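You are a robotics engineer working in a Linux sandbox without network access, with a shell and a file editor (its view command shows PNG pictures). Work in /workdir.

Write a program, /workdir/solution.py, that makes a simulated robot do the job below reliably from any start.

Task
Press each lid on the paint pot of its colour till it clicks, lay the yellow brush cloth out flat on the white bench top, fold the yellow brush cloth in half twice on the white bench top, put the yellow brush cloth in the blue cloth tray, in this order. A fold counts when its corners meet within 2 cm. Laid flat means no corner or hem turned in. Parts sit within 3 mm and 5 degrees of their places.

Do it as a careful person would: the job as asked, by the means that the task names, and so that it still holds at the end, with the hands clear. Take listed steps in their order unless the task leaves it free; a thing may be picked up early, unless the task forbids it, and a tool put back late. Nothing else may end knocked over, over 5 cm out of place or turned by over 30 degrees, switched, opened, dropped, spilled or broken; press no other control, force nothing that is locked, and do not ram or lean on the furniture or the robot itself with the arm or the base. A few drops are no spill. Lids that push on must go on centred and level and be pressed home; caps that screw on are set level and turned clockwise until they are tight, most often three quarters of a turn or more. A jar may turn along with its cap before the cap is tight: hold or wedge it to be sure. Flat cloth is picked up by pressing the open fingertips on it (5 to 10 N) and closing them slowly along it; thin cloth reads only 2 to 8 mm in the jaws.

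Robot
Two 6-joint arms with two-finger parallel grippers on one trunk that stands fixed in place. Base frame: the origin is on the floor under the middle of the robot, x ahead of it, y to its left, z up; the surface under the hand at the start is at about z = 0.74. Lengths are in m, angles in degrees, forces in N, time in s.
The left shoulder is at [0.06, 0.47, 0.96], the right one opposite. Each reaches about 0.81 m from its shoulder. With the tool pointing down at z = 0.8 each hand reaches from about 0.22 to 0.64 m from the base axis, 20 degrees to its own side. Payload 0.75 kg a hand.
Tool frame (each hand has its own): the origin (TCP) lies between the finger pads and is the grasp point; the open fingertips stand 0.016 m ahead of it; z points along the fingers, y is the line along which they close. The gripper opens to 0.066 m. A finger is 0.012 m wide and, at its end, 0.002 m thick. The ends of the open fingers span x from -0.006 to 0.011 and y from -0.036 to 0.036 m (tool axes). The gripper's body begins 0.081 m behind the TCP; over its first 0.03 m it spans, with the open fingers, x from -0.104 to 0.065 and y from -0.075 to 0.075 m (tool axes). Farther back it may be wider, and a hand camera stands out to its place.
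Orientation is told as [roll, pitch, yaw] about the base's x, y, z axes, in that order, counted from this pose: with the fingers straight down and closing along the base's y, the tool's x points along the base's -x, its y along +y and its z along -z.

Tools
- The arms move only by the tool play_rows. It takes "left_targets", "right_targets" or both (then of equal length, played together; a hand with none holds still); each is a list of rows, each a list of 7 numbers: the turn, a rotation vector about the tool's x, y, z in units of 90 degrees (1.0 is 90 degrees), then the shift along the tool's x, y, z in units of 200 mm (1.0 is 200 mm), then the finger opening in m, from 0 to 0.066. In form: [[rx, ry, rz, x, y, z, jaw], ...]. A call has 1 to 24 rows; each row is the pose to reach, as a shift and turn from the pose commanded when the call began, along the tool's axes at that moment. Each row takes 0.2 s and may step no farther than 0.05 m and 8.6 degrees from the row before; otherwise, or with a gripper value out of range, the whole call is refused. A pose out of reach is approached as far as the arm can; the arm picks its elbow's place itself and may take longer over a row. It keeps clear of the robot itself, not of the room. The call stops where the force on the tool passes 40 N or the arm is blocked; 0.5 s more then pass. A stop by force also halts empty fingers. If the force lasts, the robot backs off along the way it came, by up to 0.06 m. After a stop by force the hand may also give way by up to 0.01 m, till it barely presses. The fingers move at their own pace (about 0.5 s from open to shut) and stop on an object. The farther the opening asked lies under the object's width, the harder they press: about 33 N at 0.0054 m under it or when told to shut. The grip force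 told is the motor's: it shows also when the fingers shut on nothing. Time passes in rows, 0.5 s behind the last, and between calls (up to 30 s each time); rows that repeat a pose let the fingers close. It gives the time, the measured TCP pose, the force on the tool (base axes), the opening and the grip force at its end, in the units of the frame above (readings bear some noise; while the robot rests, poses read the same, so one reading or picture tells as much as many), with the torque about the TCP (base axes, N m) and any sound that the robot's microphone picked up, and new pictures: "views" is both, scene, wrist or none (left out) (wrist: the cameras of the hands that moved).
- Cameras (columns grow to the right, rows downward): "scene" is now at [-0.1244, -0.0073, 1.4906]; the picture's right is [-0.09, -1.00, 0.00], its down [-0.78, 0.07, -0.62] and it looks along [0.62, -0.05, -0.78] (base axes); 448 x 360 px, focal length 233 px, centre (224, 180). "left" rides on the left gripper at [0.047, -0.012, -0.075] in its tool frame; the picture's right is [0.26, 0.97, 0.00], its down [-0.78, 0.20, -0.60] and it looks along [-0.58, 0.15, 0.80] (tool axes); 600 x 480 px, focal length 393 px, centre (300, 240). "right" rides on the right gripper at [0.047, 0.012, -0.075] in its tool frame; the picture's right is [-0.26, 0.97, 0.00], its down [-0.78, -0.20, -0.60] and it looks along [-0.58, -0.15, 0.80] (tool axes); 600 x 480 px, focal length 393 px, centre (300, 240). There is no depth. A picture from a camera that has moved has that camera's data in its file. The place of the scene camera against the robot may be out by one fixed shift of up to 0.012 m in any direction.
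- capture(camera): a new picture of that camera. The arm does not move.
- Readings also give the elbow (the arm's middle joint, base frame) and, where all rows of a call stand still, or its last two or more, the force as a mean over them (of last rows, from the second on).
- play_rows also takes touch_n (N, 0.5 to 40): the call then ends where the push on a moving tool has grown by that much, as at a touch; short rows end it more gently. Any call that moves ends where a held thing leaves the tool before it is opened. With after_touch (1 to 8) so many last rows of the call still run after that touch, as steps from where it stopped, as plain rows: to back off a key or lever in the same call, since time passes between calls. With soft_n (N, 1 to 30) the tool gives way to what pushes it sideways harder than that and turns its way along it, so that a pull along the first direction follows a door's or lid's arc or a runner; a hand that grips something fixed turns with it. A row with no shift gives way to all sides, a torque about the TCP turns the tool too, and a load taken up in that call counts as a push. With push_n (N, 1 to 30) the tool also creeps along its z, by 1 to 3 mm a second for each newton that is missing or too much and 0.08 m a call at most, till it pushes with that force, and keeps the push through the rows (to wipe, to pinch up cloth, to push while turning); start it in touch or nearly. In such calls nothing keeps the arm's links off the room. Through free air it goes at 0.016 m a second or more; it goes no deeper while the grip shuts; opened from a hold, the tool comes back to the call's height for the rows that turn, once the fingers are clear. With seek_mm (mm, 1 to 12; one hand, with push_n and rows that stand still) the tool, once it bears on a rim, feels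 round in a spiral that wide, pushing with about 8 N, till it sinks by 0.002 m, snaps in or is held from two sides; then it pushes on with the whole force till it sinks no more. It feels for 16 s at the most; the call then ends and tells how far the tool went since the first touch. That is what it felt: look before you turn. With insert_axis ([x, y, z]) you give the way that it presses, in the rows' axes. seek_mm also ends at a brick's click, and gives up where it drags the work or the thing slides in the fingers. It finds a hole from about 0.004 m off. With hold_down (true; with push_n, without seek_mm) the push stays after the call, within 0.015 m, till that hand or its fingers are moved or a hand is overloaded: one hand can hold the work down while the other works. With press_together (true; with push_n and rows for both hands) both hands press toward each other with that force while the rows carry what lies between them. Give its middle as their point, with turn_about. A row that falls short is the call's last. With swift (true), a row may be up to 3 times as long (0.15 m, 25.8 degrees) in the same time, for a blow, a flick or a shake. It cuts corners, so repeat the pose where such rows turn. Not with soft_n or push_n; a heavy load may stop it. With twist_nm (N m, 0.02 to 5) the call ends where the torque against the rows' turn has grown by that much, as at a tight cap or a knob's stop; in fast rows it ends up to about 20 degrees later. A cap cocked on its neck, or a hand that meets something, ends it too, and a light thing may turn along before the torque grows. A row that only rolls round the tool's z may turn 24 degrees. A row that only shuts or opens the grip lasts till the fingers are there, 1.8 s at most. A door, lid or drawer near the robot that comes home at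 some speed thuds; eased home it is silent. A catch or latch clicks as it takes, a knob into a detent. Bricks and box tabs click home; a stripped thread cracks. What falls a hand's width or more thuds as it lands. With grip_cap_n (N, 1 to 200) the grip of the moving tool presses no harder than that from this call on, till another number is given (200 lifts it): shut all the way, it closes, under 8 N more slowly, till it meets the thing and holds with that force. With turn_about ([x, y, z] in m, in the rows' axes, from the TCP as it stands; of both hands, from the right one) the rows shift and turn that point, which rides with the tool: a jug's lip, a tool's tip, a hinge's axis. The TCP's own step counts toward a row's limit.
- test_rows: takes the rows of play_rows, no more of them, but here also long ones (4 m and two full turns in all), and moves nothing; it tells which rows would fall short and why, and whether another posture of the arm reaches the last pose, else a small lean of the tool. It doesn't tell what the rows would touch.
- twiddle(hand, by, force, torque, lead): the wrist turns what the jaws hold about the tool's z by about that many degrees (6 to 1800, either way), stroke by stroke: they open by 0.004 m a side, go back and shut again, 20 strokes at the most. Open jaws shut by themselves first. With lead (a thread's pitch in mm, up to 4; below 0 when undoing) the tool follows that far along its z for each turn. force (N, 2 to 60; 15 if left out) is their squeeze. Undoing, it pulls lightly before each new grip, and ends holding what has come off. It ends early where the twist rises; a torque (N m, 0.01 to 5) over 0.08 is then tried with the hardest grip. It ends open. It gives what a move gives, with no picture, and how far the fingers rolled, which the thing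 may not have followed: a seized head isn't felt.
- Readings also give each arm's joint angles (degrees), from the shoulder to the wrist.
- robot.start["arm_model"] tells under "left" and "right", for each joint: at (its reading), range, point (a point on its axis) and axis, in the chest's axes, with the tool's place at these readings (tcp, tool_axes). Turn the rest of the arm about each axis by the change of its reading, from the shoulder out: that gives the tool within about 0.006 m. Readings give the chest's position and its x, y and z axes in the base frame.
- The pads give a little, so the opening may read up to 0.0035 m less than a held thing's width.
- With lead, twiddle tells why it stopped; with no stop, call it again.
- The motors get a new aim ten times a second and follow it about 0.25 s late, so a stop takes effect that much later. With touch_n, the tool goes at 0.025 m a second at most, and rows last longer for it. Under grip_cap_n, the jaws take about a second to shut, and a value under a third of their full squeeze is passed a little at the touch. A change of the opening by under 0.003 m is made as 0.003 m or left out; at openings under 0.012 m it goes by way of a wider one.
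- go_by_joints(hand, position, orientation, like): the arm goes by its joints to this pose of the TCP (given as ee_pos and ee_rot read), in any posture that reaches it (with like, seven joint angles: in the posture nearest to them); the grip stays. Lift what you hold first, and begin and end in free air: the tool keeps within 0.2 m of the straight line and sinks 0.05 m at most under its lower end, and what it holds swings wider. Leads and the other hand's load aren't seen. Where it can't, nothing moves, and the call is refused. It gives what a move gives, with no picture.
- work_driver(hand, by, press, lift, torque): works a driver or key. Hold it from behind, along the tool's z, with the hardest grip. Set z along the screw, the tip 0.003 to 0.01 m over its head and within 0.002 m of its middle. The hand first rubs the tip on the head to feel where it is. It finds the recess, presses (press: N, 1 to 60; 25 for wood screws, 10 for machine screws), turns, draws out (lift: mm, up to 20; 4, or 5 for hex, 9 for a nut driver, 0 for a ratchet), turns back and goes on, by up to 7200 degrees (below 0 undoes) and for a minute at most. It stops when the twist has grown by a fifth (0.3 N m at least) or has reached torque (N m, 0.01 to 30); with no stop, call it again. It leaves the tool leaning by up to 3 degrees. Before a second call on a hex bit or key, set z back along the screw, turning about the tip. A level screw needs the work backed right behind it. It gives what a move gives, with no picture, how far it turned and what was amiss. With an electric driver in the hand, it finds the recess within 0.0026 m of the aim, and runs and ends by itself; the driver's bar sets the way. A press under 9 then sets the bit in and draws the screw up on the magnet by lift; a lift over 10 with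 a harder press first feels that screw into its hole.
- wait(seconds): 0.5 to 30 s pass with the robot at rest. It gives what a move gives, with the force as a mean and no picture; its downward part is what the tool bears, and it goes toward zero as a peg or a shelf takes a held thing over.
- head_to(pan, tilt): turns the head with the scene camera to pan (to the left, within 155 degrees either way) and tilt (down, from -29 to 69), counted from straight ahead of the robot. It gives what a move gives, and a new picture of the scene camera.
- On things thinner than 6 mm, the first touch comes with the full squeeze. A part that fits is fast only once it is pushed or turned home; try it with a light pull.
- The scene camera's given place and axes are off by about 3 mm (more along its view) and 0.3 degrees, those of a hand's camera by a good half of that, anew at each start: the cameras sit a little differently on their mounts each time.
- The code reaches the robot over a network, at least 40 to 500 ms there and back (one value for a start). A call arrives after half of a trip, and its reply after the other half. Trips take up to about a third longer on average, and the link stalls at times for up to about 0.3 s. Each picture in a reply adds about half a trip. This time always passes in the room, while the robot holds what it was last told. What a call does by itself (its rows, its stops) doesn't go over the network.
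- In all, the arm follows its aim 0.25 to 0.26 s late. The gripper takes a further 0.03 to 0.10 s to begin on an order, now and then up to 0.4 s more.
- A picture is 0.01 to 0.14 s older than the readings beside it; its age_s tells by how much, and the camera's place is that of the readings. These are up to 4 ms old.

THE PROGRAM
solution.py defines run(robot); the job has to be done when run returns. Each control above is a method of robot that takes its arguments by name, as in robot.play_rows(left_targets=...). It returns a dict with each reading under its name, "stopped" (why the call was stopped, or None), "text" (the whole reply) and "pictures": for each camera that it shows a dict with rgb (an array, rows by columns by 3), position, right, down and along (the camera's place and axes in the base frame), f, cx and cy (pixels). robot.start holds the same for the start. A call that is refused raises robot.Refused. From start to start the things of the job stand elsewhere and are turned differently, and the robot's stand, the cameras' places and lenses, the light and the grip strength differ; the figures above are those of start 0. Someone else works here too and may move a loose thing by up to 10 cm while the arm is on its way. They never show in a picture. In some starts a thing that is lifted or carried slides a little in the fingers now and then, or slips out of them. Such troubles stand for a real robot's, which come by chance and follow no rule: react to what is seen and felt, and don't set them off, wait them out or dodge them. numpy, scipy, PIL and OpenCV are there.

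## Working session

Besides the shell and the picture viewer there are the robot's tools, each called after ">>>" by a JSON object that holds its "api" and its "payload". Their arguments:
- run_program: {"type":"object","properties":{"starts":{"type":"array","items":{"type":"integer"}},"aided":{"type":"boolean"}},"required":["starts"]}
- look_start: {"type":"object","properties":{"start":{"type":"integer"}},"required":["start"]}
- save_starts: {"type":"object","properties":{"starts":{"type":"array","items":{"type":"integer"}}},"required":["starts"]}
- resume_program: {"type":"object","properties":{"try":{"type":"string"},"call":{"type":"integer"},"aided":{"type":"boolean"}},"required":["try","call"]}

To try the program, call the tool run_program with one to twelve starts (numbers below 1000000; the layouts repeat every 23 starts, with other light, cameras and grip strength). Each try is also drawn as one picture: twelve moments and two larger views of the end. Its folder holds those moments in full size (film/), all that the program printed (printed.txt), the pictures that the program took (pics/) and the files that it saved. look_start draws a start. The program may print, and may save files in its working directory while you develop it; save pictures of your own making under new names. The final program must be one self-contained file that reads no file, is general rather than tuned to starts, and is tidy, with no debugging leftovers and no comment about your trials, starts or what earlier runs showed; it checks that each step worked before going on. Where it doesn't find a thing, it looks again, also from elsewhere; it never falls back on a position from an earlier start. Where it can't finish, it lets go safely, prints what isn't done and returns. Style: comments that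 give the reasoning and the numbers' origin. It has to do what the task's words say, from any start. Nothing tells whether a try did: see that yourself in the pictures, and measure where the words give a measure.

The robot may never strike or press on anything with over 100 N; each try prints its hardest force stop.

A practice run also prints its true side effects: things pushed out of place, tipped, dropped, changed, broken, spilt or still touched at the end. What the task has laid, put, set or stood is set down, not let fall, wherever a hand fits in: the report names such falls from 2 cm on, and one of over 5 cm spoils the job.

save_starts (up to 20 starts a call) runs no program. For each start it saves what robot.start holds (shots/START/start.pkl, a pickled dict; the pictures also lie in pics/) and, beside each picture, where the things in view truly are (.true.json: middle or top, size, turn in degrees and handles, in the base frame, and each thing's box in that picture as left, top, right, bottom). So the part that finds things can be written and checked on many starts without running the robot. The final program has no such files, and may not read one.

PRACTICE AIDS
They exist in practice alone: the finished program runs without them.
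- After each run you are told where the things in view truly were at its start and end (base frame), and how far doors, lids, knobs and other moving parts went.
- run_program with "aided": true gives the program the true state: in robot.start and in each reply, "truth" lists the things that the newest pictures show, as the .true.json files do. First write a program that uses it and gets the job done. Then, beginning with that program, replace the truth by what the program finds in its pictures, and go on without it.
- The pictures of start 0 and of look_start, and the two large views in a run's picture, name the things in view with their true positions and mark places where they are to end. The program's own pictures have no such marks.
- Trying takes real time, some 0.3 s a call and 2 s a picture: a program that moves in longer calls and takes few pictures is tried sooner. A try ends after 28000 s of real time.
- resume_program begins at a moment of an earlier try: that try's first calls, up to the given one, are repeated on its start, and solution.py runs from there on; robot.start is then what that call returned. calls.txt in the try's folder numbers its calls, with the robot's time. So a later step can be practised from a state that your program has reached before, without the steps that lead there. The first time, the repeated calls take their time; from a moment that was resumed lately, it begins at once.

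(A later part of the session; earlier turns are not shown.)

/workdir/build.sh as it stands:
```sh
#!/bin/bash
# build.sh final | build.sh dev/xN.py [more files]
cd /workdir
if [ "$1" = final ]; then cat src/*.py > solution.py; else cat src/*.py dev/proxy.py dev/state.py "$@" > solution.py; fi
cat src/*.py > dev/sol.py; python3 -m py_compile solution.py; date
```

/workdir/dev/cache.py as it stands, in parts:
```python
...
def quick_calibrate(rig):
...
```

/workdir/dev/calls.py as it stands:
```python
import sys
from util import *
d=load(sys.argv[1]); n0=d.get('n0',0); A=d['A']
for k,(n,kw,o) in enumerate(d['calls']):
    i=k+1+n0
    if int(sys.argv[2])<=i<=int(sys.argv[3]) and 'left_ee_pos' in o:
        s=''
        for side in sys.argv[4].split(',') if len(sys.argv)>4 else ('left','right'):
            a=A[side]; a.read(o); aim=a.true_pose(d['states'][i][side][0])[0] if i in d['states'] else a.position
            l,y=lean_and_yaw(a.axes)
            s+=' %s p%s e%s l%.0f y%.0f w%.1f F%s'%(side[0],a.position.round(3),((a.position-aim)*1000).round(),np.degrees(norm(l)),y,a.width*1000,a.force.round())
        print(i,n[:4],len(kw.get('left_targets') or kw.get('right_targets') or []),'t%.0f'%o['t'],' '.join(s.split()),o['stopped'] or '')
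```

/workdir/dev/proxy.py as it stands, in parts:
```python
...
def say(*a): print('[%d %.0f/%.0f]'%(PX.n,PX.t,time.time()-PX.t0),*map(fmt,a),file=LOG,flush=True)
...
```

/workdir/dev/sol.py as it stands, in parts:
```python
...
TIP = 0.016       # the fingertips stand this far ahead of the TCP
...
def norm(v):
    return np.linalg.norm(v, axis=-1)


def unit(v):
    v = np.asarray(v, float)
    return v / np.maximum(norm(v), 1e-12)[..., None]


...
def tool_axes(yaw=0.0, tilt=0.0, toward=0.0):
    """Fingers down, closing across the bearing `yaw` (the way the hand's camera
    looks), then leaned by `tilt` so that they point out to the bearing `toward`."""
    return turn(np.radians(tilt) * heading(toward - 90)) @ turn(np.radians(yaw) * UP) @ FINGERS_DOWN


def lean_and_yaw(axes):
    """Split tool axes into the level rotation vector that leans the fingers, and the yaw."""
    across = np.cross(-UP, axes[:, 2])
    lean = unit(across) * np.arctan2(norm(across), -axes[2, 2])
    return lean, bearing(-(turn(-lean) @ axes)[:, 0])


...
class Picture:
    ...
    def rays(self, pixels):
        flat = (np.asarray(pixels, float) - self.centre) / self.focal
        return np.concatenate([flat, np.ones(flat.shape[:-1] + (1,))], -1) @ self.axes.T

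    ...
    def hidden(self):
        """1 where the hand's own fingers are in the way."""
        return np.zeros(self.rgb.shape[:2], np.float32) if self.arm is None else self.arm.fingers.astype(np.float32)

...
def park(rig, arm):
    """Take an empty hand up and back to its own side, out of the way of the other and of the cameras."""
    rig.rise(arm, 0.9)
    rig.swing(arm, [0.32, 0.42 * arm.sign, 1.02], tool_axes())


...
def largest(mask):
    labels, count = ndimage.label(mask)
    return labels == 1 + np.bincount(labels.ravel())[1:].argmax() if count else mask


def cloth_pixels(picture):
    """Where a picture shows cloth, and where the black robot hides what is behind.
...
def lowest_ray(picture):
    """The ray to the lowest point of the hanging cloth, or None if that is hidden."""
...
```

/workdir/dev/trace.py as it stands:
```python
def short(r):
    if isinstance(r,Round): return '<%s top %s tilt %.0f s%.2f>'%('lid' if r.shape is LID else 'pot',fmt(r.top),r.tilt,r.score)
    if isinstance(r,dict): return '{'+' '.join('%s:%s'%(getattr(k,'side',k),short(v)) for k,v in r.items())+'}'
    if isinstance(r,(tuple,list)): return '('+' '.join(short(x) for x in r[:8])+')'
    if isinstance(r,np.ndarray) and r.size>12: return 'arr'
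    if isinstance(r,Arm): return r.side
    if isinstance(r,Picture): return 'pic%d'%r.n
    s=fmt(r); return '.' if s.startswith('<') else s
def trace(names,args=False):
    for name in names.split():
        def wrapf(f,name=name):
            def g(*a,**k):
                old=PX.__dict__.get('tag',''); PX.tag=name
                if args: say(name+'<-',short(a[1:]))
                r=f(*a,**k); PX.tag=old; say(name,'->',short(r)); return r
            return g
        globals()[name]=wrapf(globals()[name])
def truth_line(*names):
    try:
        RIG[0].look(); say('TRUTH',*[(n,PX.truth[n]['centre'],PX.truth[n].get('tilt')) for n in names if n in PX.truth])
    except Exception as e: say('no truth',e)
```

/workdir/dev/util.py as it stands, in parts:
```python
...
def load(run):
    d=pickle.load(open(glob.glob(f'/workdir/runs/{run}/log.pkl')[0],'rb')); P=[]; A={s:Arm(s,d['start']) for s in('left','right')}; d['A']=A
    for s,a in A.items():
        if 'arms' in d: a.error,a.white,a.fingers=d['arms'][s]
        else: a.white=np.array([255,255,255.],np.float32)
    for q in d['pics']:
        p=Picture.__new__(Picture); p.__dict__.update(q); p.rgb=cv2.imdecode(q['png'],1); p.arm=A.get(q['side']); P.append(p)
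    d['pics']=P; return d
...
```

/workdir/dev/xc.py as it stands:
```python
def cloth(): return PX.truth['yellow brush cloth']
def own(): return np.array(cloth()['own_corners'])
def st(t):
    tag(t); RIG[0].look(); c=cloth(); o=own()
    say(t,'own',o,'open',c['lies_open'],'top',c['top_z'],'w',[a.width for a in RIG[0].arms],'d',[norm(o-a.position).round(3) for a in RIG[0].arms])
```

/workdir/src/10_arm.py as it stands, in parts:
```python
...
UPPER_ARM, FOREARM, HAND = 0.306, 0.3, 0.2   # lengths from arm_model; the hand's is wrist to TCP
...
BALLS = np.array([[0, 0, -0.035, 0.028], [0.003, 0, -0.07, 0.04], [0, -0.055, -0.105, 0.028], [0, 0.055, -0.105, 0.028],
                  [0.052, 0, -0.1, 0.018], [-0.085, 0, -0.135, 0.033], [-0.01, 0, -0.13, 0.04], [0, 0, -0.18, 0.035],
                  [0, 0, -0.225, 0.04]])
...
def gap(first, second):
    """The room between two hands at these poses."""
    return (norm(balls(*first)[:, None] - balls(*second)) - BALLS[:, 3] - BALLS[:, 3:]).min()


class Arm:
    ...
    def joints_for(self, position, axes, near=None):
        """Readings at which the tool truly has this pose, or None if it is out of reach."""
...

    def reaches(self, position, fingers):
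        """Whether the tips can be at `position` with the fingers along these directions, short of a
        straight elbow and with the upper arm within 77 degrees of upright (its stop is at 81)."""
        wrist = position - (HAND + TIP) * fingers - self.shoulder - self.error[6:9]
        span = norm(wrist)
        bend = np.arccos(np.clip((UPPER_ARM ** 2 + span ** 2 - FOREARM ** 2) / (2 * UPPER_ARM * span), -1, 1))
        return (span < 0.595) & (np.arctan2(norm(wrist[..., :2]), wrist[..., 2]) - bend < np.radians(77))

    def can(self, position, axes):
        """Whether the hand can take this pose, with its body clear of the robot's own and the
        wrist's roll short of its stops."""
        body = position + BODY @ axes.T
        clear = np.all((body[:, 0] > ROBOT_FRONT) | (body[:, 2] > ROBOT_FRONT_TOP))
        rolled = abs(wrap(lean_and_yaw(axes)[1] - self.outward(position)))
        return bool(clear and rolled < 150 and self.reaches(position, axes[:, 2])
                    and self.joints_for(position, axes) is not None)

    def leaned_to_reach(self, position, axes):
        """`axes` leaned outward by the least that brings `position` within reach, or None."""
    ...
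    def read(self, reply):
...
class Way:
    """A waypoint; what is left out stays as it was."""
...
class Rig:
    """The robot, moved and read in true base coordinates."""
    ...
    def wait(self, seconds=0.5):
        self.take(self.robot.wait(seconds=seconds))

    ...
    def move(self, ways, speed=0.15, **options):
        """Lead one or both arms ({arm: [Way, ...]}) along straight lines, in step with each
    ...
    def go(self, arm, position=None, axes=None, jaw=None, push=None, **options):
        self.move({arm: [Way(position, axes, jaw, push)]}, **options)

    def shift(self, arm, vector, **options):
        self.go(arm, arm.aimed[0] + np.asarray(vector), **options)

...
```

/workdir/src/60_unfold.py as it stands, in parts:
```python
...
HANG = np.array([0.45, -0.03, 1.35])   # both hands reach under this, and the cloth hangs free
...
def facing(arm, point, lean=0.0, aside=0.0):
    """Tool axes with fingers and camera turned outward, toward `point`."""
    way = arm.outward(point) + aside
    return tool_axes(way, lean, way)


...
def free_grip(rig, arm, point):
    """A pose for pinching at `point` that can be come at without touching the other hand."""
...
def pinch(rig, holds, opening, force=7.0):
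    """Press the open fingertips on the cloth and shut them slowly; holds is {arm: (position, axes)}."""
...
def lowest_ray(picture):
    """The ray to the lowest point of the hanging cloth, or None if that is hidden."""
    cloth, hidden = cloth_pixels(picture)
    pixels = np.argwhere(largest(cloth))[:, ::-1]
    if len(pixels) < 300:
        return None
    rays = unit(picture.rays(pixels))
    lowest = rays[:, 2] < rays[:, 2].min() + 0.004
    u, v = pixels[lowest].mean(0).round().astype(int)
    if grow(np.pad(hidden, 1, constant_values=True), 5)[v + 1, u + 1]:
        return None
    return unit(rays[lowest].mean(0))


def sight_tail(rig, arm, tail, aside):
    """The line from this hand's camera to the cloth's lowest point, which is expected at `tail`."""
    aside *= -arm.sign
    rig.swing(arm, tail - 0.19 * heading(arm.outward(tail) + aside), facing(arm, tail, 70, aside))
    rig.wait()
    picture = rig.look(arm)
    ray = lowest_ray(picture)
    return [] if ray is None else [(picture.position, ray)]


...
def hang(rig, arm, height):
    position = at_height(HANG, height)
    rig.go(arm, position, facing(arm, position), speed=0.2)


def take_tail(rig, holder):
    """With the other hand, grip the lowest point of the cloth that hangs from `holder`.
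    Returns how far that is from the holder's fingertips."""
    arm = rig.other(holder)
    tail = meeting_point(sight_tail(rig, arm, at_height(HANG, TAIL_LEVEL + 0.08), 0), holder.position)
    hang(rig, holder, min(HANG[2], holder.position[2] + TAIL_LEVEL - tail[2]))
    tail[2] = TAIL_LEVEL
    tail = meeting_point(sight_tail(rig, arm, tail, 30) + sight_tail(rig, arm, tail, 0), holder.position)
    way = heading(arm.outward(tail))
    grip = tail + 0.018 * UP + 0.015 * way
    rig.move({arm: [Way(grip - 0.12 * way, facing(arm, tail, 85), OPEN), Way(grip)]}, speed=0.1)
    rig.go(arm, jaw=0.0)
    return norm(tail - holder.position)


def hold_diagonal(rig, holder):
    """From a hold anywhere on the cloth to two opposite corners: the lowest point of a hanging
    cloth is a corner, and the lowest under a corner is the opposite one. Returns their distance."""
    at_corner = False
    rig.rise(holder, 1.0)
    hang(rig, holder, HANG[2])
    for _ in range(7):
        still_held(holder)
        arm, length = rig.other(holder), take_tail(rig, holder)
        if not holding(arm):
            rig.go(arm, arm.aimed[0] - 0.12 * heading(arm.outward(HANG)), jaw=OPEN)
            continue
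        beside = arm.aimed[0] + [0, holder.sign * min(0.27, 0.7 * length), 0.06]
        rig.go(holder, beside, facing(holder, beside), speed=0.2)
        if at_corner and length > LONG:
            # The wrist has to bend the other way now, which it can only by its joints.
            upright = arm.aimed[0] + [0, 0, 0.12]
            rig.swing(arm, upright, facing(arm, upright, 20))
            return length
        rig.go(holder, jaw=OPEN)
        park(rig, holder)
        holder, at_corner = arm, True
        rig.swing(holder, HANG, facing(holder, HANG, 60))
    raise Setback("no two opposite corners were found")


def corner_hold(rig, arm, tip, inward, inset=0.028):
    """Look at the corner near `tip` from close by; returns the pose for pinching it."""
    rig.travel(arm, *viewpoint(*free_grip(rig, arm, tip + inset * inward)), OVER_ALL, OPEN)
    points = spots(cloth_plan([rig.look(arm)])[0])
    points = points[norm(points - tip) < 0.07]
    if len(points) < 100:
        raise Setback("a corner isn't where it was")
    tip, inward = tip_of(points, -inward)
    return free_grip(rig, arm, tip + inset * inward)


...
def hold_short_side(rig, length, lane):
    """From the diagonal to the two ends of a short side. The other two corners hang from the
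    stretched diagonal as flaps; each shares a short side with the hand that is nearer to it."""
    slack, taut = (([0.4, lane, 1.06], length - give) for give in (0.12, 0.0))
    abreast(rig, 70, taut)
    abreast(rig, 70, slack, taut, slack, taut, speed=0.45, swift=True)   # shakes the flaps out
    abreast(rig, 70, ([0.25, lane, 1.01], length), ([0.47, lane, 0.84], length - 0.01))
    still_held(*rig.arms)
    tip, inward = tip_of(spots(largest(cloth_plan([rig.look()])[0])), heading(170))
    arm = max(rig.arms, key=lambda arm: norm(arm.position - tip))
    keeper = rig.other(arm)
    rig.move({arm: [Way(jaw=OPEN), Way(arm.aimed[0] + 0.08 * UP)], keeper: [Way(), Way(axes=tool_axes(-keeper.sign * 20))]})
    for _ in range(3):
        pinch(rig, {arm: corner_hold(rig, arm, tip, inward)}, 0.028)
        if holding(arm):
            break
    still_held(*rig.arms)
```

View /workdir/dev/a.png

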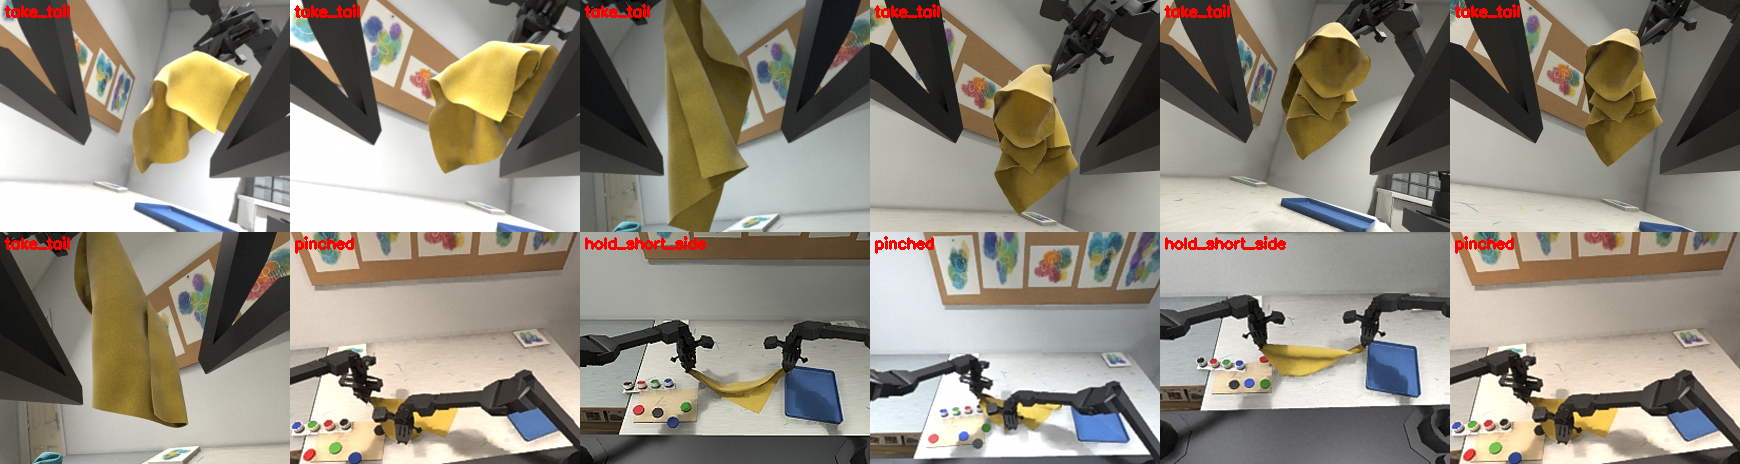

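```bash
cd /workdir/dev; python3 calls.py 019_start2 51 74 right | cut -c1-110; python3 calls.py 019_start15 53 59 left | cut -c1-110;  python3 calls.py 019_start22 49 54 right | cut -c1-110; python3 calls.py 019_start16 26 28 left | cut -c1-110;  python3 calls.py 019_start16 40 41 left | cut -c1-110; grep meeting ../runs/019_start16/log.txt; python3 -c "
from util import *
d=load('019_start16')
for p in d['pics'][1:7]: print(p.n,[t['own_corners'] for n,t in p.truth.items() if 'brush' in n],p.position,lowest_ray(p))
p=d['pics'][-1]; print(p.position,lowest_ray(p)); c,h=cloth_pixels(p); pix=np.argwhere(largest(c))[:,::-1]; r=unit(p.rays(pix)); print(pix[r[:,2].argmin()])
"
```

```text
51 play 15 t114 r p[0.356 0.026 0.766] e[ 0. -0. 3.] l15 y150 w28.0 F[-3. -4. 0.] 
52 play 4 t115 r p[0.355 0.026 0.765] e[ 0. -0. 3.] l15 y150 w28.0 F[-2. -5. 0.] 
53 play 4 t117 r p[0.354 0.025 0.761] e[-1. -1. -2.] l15 y150 w28.0 F[ 0. -0. 0.] 
54 play 4 t118 r p[0.355 0.026 0.759] e[-0. -0. -3.] l15 y150 w28.0 F[ 3. 4. -2.] 
55 play 8 t120 r p[0.353 0.026 0.743] e[-2. 0. 0.] l14 y149 w28.0 F[-1. -4. 5.] 
56 play 7 t125 r p[0.353 0.027 0.743] e[-3. 1. 0.] l14 y149 w0.0 F[-0. -2. 6.] 
57 play 7 t127 r p[0.356 0.026 0.751] e[ 1. -0. -4.] l15 y150 w0.0 F[ 3. 6. -1.] 
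58 play 15 t130 r p[ 0.356 -0.038 0.889] e[-0. 0. -2.] l0 y99 w66.0 F[ 0. 1. -0.] 
60 play 10 t134 r p[0.347 0.045 0.766] e[1. 1. 2.] l15 y81 w28.0 F[ 1. 0. -0.] 
61 play 4 t135 r p[0.346 0.044 0.764] e[-1. -0. -0.] l15 y81 w28.0 F[ 0. -1. -1.] 
62 play 4 t137 r p[0.346 0.045 0.764] e[-0. 1. 0.] l15 y81 w28.0 F[1. 2. 0.] 
63 play 8 t139 r p[0.346 0.043 0.744] e[-0. -1. 0.] l15 y81 w28.0 F[1. 3. 8.] 
64 play 7 t142 r p[0.346 0.043 0.744] e[-1. -2. 1.] l14 y82 w0.0 F[-1. 0. 7.] 
65 play 7 t144 r p[0.344 0.045 0.75 ] e[-3. -0. -6.] l14 y81 w0.0 F[ 1. 1. -2.] 
66 play 10 t147 r p[ 0.356 -0.038 0.891] e[ 0. 1. -0.] l0 y99 w65.6 F[ 1. -0. 0.] 
68 play 10 t150 r p[0.349 0.043 0.765] e[2. 1. 1.] l15 y80 w28.0 F[ 1. 1. -0.] 
69 play 4 t152 r p[0.347 0.039 0.762] e[-0. -3. -2.] l15 y80 w28.0 F[-1. -2. -0.] 
70 play 4 t153 r p[0.348 0.041 0.764] e[ 0. -1. 0.] l15 y81 w28.0 F[-1. -3. -1.] 
71 play 4 t155 r p[0.348 0.041 0.764] e[ 1. -1. 0.] l15 y81 w28.0 F[-1. -0. 0.] 
72 play 8 t157 r p[0.348 0.04 0.744] e[ 1. -1. 0.] l15 y81 w28.0 F[0. 1. 7.] 
73 play 7 t164 r p[0.348 0.038 0.744] e[ 1. -3. 0.] l14 y81 w2.4 F[-0. 0. 6.] 
74 play 7 t166 r p[0.347 0.04 0.75 ] e[-0. -1. -6.] l14 y80 w2.4 F[ 1. 2. -1.] 
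53 play 11 t108 l p[ 0.36 -0.174 0.771] e[-1. -1. 2.] l40 y-65 w27.6 F[-0. 1. -0.] 
54 play 4 t110 l p[ 0.36 -0.172 0.767] e[-2. 0. -1.] l40 y-65 w27.6 F[-2. 2. -0.] 
55 play 4 t111 l p[ 0.36 -0.173 0.767] e[-1. -0. -1.] l40 y-65 w27.6 F[-1. 1. 0.] 
56 play 4 t113 l p[ 0.361 -0.174 0.769] e[-1. -1. 1.] l40 y-65 w27.6 F[ 1. -5. -0.] 
57 play 8 t115 l p[ 0.36 -0.172 0.748] e[-1. 0. -0.] l39 y-65 w27.6 F[ 0. -0. 7.] 
58 play 7 t122 l p[ 0.36 -0.172 0.748] e[-1. 1. 0.] l39 y-65 w0.0 F[ 1. -3. 7.] 
59 play 7 t124 l p[ 0.36 -0.171 0.754] e[0. 0. 0.] l39 y-65 w0.0 F[-0. 0. -1.] stopped in row 7 (left hand): t
49 play 10 t108 r p[0.357 0.018 0.766] e[-2. -0. 2.] l15 y98 w27.4 F[-1. -2. -0.] 
50 play 4 t110 r p[0.36 0.018 0.764] e[ 0. -1. 0.] l15 y98 w27.4 F[ 1. -0. -1.] 
51 play 8 t112 r p[0.359 0.015 0.744] e[ 0. -4. -0.] l14 y99 w27.7 F[-2. -1. 5.] 
52 play 7 t115 r p[0.36 0.015 0.744] e[ 0. -4. -0.] l14 y99 w2.3 F[-1. -1. 6.] 
53 play 7 t117 r p[0.357 0.016 0.75 ] e[-3. -2. -6.] l14 y98 w2.3 F[-1. -0. -1.] 
27 play 15 t58 l p[ 0.465 -0.073 0.941] e[-0. 1. 1.] l85 y-54 w66.1 F[-0. 1. 1.] 
28 play 3 t60 l p[ 0.464 -0.073 0.942] e[-0. 1. 2.] l85 y-54 w0.0 F[-1. 1. 0.] 
40 play 15 t82 l p[ 0.468 -0.075 0.922] e[-2. -0. 2.] l85 y-54 w66.1 F[-2. 2. -0.] 
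41 play 3 t84 l p[ 0.469 -0.075 0.922] e[-1. -0. 2.] l85 y-53 w0.0 F[-1. 1. 1.] 
    tail = meeting_point(sight_tail(rig, arm, at_height(HANG, TAIL_LEVEL + 0.08), 0), holder.position)
  File "solution.py", line 1229, in meeting_point
19 [[[0.443, -0.001, 1.223], [0.45, -0.06, 1.148], [0.476, -0.068, 1.166], [0.453, -0.006, 1.285]]] [0.2638 0.1934 0.9605] [ 0.4928 -0.7001  0.5167]
23 [[[0.437, -0.02, 0.978], [0.457, -0.061, 0.92], [0.478, -0.06, 0.941], [0.451, -0.011, 1.037]]] [0.3873 0.2451 0.8777] [ 0.2162 -0.9668  0.136 ]
26 [[[0.436, -0.019, 0.978], [0.457, -0.06, 0.92], [0.479, -0.059, 0.94], [0.451, -0.011, 1.037]]] [0.2537 0.1851 0.8795] [ 0.6264 -0.7678  0.1341]
32 [[[0.436, -0.02, 0.978], [0.465, -0.058, 0.918], [0.482, -0.059, 0.939], [0.451, -0.011, 1.036]]] [0.262  0.1921 0.9555] [ 0.6215 -0.7761 -0.1065]
36 [[[0.433, -0.024, 0.96], [0.462, -0.062, 0.9], [0.479, -0.062, 0.921], [0.448, -0.014, 1.018]]] [0.3929 0.253  0.8777] [ 0.2102 -0.9749  0.0734]
39 [[[0.433, -0.023, 0.96], [0.462, -0.061, 0.9], [0.48, -0.061, 0.921], [0.448, -0.013, 1.018]]] [0.2619 0.1904 0.8792] [ 0.6154 -0.7847  0.074 ]
[ 0.2488 -0.243   0.9592] None
[223  77]
```

```bash
cd /workdir
python3 - <<'E'
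p='/workdir/src/10_arm.py'; s=open(p).read()
a=s.index('    def reaches'); b=s.index('    def can(')
s=s[:a]+'''    def reaches(self, position, fingers):
        """Whether the tips can be at `position` with the fingers along these directions, short of a
        straight elbow, with the upper arm within 77 degrees of upright (its stop is at 81) and the
        wrist bent by less than 115 (its stop is at 126)."""
        wrist = position - (HAND + TIP) * fingers - self.shoulder - self.error[6:9]
        span = norm(wrist)
        bend = np.arccos(np.clip((UPPER_ARM ** 2 + span ** 2 - FOREARM ** 2) / (2 * UPPER_ARM * span), -1, 1))
        slope = np.arctan2(norm(wrist[..., :2]), wrist[..., 2])
        along = (unit(wrist[..., :2]) * fingers[..., :2]).sum(-1) * np.sin(slope + bend) + fingers[..., 2] * np.cos(slope + bend)
        return (span < 0.595) & (slope - bend < np.radians(77)) & (along > np.cos(np.radians(115)))

'''+s[b:]
open(p,'w').write(s)
p='/workdir/src/60_unfold.py'; s=open(p).read()
s=s.replace('''    cloth, hidden = cloth_pixels(picture)
    pixels = np.argwhere(largest(cloth))[:, ::-1]
''','''    pixels = np.argwhere(largest(cloth_pixels(picture)[0]))[:, ::-1]
''').replace('np.pad(hidden, 1, constant_values=True)','np.pad(picture.hidden(), 1, constant_values=1)')
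s=s.replace('TAIL_LEVEL + 0.08), 0)','TAIL_LEVEL + 0.025), 0)').replace('facing(arm, tail, 70, aside)','facing(arm, tail, 68, aside)')
s=s.replace('''    hang(rig, holder, HANG[2])
''','''    hang(rig, holder, HANG[2] - 0.07)
''')
s=s.replace('''    rig.go(arm, jaw=0.0)
    return norm''','''    rig.move({arm: [Way(jaw=0.02)]})
    rig.go(arm, jaw=0.0, speed=0.05)
    return norm''')
s=s.replace('inset=0.028','inset=0.036').replace('tip, inward)}, 0.028)','tip, inward)}, 0.044)')
s=s.replace('length - give) for give in (0.12, 0.0))','length - give) for give in (0.2, -0.02))').replace('speed=0.45, swift','speed=0.7, swift')
open(p,'w').write(s)
E
cat > dev/x11.py <<'E'
trace('take_tail tip_of hold_diagonal hold_short_side')
_ab=abreast
def abreast(rig,yaw,*s,**k):
    _ab(rig,yaw,*s,**k)
    if yaw==70: rig.wait(); st('ab')
def main(robot):
    rig=Rig(robot); quick_calibrate(rig); st('start')
    arm=rig.right; p=np.array(cloth()['centre']); p[1]-=.02
    pinch(rig,{arm:free_grip(rig,arm,p)},.035); say('w',arm.width)
    L=hold_diagonal(rig,arm); st('diag'); y=-.07
    hold_short_side(rig,L,y); st('pinched')
    abreast(rig,35,([.38,y,.97],.22),([.33,y,1.19],.24)); rig.wait(1); st('two')
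    abreast(rig,35,([.25,y,1.16],.24),([.56,y,.84],.24),([.58,y,.78],.24)); st('laid')
    rig.move({a:[Way(jaw=.03)] for a in rig.arms},speed=.05); 
    for a in rig.arms: rig.shift(a,[-.02,0.05*a.sign,.12]); park(rig,a)
    st('free')
E
./build.sh dev/cache.py dev/trace.py dev/xc.py dev/x11.py; cd dev; python3 -c "
from util import *
d=load('019_start2')
for a in d['A'].values():
  for m in ([.38,-.07,.97],[.35,-.07,1.1],[.33,-.07,1.19],[.25,-.07,1.16],[.56,-.07,.84],[.58,-.07,.78],[.66,-.07,1.16]):
    p=np.array(m)+[0,a.sign*.12,0]; R=a.leaned_to_reach(p,tool_axes(-a.sign*35)); q=a.joints_for(p,R); print(a.side,m,np.degrees(norm(lean_and_yaw(R)[0])).round(),None if q is None else np.degrees(q).round())"
```

```text
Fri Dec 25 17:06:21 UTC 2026
left [0.38, -0.07, 0.97] 0.0 [52. 37. 49.  1. 98. 18.]
left [0.35, -0.07, 1.1] 8.0 [ 54.  32.  33.   1. 111.  21.]
left [0.33, -0.07, 1.19] 23.0 [ 56.  22.  33.   1. 106.  23.]
left [0.25, -0.07, 1.16] 8.0 [ 65.  24.  34.   1. 118.  31.]
left [0.56, -0.07, 0.84] 17.0 [39. 60. 33.  2. 74.  5.]
left [0.58, -0.07, 0.78] 20.0 [38. 65. 34.  2. 64.  4.]
left [0.66, -0.07, 1.16] 70.0 [34. 41. 33.  2. 40.  0.]
right [0.38, -0.07, 0.97] 0.0 [40. 13. 86.  4. 82.  5.]
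right [0.35, -0.07, 1.1] 0.0 [ 43.  10.  67.   4. 105.   8.]
right [0.33, -0.07, 1.19] 7.0 [ 45.   8.  50.   4. 116.  10.]
right [0.25, -0.07, 1.16] 0.0 [ 55.  -0.  67.   4. 115.  20.]
right [0.56, -0.07, 0.84] 0.0 [28. 52. 45.  4. 84. -6.]
right [0.58, -0.07, 0.78] 0.0 [27. 62. 37.  4. 82. -7.]
right [0.66, -0.07, 1.16] 52.0 [ 24.  33.  34.   4.  62. -11.]
```

>>> {"api": "run_program", "payload": {"starts": [2,22,16], "aided": true}}

```text
start 2: the program ran to its end; ended at 167 s after 76 calls; force stops 0; side effects: none; picture: runs/020_start2/film.png
truly, at the start (base frame, m): paint pot strip middle [0.428, 0.344, 0.766], turned -94.0 degrees; blue pot lid middle [0.278, 0.209, 0.754], turned 9.0 degrees; green pot lid middle [0.33, 0.284, 0.754], turned 89.0 degrees; red pot lid middle [0.317, 0.375, 0.753], turned -51.0 degrees; black pot lid middle [0.385, 0.122, 0.754], turned 164.0 degrees; yellow brush cloth middle [0.47, -0.113, 0.763], its own corners [[0.386, -0.194, 0.742], [0.472, -0.141, 0.741], [0.557, -0.053, 0.741], [0.376, -0.109, 0.75]], 23% lying open; white bench top top [0.6, -0.23, 0.74], turned -90.0 degrees; cloth tray top [0.418, -0.507, 0.744], turned -78.0 degrees; paint pot board middle [0.361, 0.234, 0.744], turned -96.0 degrees
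truly, at the end (base frame, m): paint pot strip middle [0.428, 0.344, 0.766], turned -94.0 degrees; blue pot lid middle [0.278, 0.209, 0.754], turned 9.0 degrees; green pot lid middle [0.33, 0.284, 0.754], turned 89.0 degrees; red pot lid middle [0.317, 0.375, 0.753], turned -51.0 degrees; black pot lid middle [0.384, 0.122, 0.754], turned 163.0 degrees; yellow brush cloth middle [0.489, -0.096, 0.748], its own corners [[0.308, -0.238, 0.741], [0.531, -0.189, 0.762], [0.552, 0.051, 0.741], [0.367, 0.04, 0.741]], 57% lying open; white bench top top [0.6, -0.23, 0.74], turned -90.0 degrees; cloth tray top [0.418, -0.507, 0.744], turned -78.0 degrees; blue cloth tray middle [0.418, -0.507, 0.752], turned -78.0 degrees; paint pot board middle [0.361, 0.234, 0.744], turned -96.0 degrees

start 22: the program ran to its end; ended at 117 s after 57 calls; force stops 0; side effects: brush cloth is still touched; picture: runs/020_start22/film.png
truly, at the start (base frame, m): paint pot strip middle [0.456, 0.234, 0.764], turned -81.0 degrees; blue pot lid middle [0.317, 0.209, 0.754], turned 94.0 degrees; green pot lid middle [0.361, 0.108, 0.752], turned -127.0 degrees; red pot lid middle [0.307, 0.344, 0.754], turned 94.0 degrees; black pot lid middle [0.278, 0.14, 0.753], turned -110.0 degrees; yellow brush cloth middle [0.457, -0.088, 0.762], its own corners [[0.377, -0.17, 0.745], [0.474, -0.104, 0.741], [0.532, -0.009, 0.741], [0.395, -0.103, 0.761]], 24% lying open; white bench top top [0.6, -0.23, 0.74], turned -90.0 degrees; cloth tray top [0.421, -0.439, 0.744], turned -93.0 degrees; paint pot board middle [0.359, 0.246, 0.744], turned -86.0 degrees
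truly, at the end (base frame, m): paint pot strip middle [0.456, 0.234, 0.764], turned -81.0 degrees; blue pot lid middle [0.317, 0.209, 0.754], turned 94.0 degrees; green pot lid middle [0.361, 0.108, 0.752], turned -127.0 degrees; red pot lid middle [0.307, 0.344, 0.754], turned 94.0 degrees; black pot lid middle [0.278, 0.14, 0.753], turned -110.0 degrees; yellow brush cloth middle [0.473, -0.056, 0.757], its own corners [[0.35, -0.171, 0.744], [0.472, 0.158, 0.857], [0.403, 0.034, 0.741], [0.525, -0.287, 0.741]], 48% lying open; white bench top top [0.6, -0.23, 0.74], turned -90.0 degrees; cloth tray top [0.421, -0.439, 0.744], turned -93.0 degrees; paint pot board middle [0.359, 0.246, 0.744], turned -86.0 degrees; blue cloth tray middle [0.421, -0.439, 0.752], turned -93.0 degrees; small green canvas middle [0.891, 0.27, 0.748], turned -176.0 degrees
<run_path>.Setback: an arm couldn't follow its path

start 16: the program ran to its end; ended at 257 s after 121 calls; force stops 0; side effects: none; picture: runs/020_start16/film.png
truly, at the start (base frame, m): paint pot strip middle [0.462, 0.214, 0.764], turned -90.0 degrees; blue pot lid middle [0.333, 0.217, 0.754], turned 61.0 degrees; green pot lid middle [0.388, 0.369, 0.754], turned -153.0 degrees; red pot lid middle [0.294, 0.376, 0.752], turned 138.0 degrees; black pot lid middle [0.325, 0.297, 0.754], turned 12.0 degrees; yellow brush cloth middle [0.457, -0.088, 0.762], its own corners [[0.377, -0.17, 0.745], [0.474, -0.104, 0.741], [0.532, -0.009, 0.741], [0.395, -0.103, 0.761]], 24% lying open; white bench top top [0.6, -0.23, 0.74], turned -90.0 degrees; cloth tray top [0.439, -0.505, 0.744], turned -104.0 degrees; paint pot board middle [0.364, 0.241, 0.744], turned -86.0 degrees
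truly, at the end (base frame, m): paint pot strip middle [0.462, 0.214, 0.764], turned -90.0 degrees; blue pot lid middle [0.333, 0.217, 0.754], turned 61.0 degrees; green pot lid middle [0.388, 0.369, 0.754], turned -153.0 degrees; red pot lid middle [0.294, 0.376, 0.752], turned 138.0 degrees; black pot lid middle [0.325, 0.297, 0.754], turned 12.0 degrees; yellow brush cloth middle [0.456, -0.103, 0.744], its own corners [[0.237, 0.006, 0.746], [0.574, 0.056, 0.75], [0.576, -0.227, 0.743], [0.294, -0.177, 0.754]], 79% lying open; white bench top top [0.6, -0.23, 0.74], turned -90.0 degrees; cloth tray top [0.439, -0.505, 0.744], turned -104.0 degrees; blue cloth tray middle [0.439, -0.505, 0.752], turned -104.0 degrees; paint pot board middle [0.364, 0.241, 0.744], turned -86.0 degrees
```

```bash
cd /workdir; ls; ls runs | tail -8; wc -l src/*.py dev/*.py
```

```text
__pycache__
build.sh
dev
pics
runs
shots
solution.py
src
start0
019_start14
019_start15
019_start16
019_start2
019_start22
020_start16
020_start2
020_start22
   197 src/00_head.py
   329 src/10_arm.py
   131 src/20_calib.py
   193 src/30_round.py
   201 src/40_lids.py
    80 src/50_see.py
   187 src/60_unfold.py
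    42 dev/_x.py
    61 dev/an1.py
    10 dev/an10.py
    11 dev/an11.py
    16 dev/an12.py
    10 dev/an13.py
    11 dev/an14.py
    77 dev/an2.py
    40 dev/an3.py
    30 dev/an4.py
    17 dev/an5.py
    17 dev/an6.py
    19 dev/an7.py
    23 dev/an8.py
    22 dev/an9.py
    77 dev/base0.py
    12 dev/cache.py
    12 dev/calls.py
    23 dev/lay.py
    22 dev/mkcache.py
     9 dev/mkstate.py
    10 dev/ortho.py
    66 dev/proxy.py
  1318 dev/sol.py
     1 dev/state.py
    12 dev/t1.py
    21 dev/trace.py
    27 dev/util.py
    27 dev/x1.py
    18 dev/x10.py
    16 dev/x11.py
     6 dev/x12.py
    13 dev/x2.py
    17 dev/x3.py
    16 dev/x4.py
    18 dev/x5.py
    38 dev/x6.py
    20 dev/x7.py
    14 dev/x8.py
     6 dev/x9.py
     5 dev/xc.py
  3548 total
```

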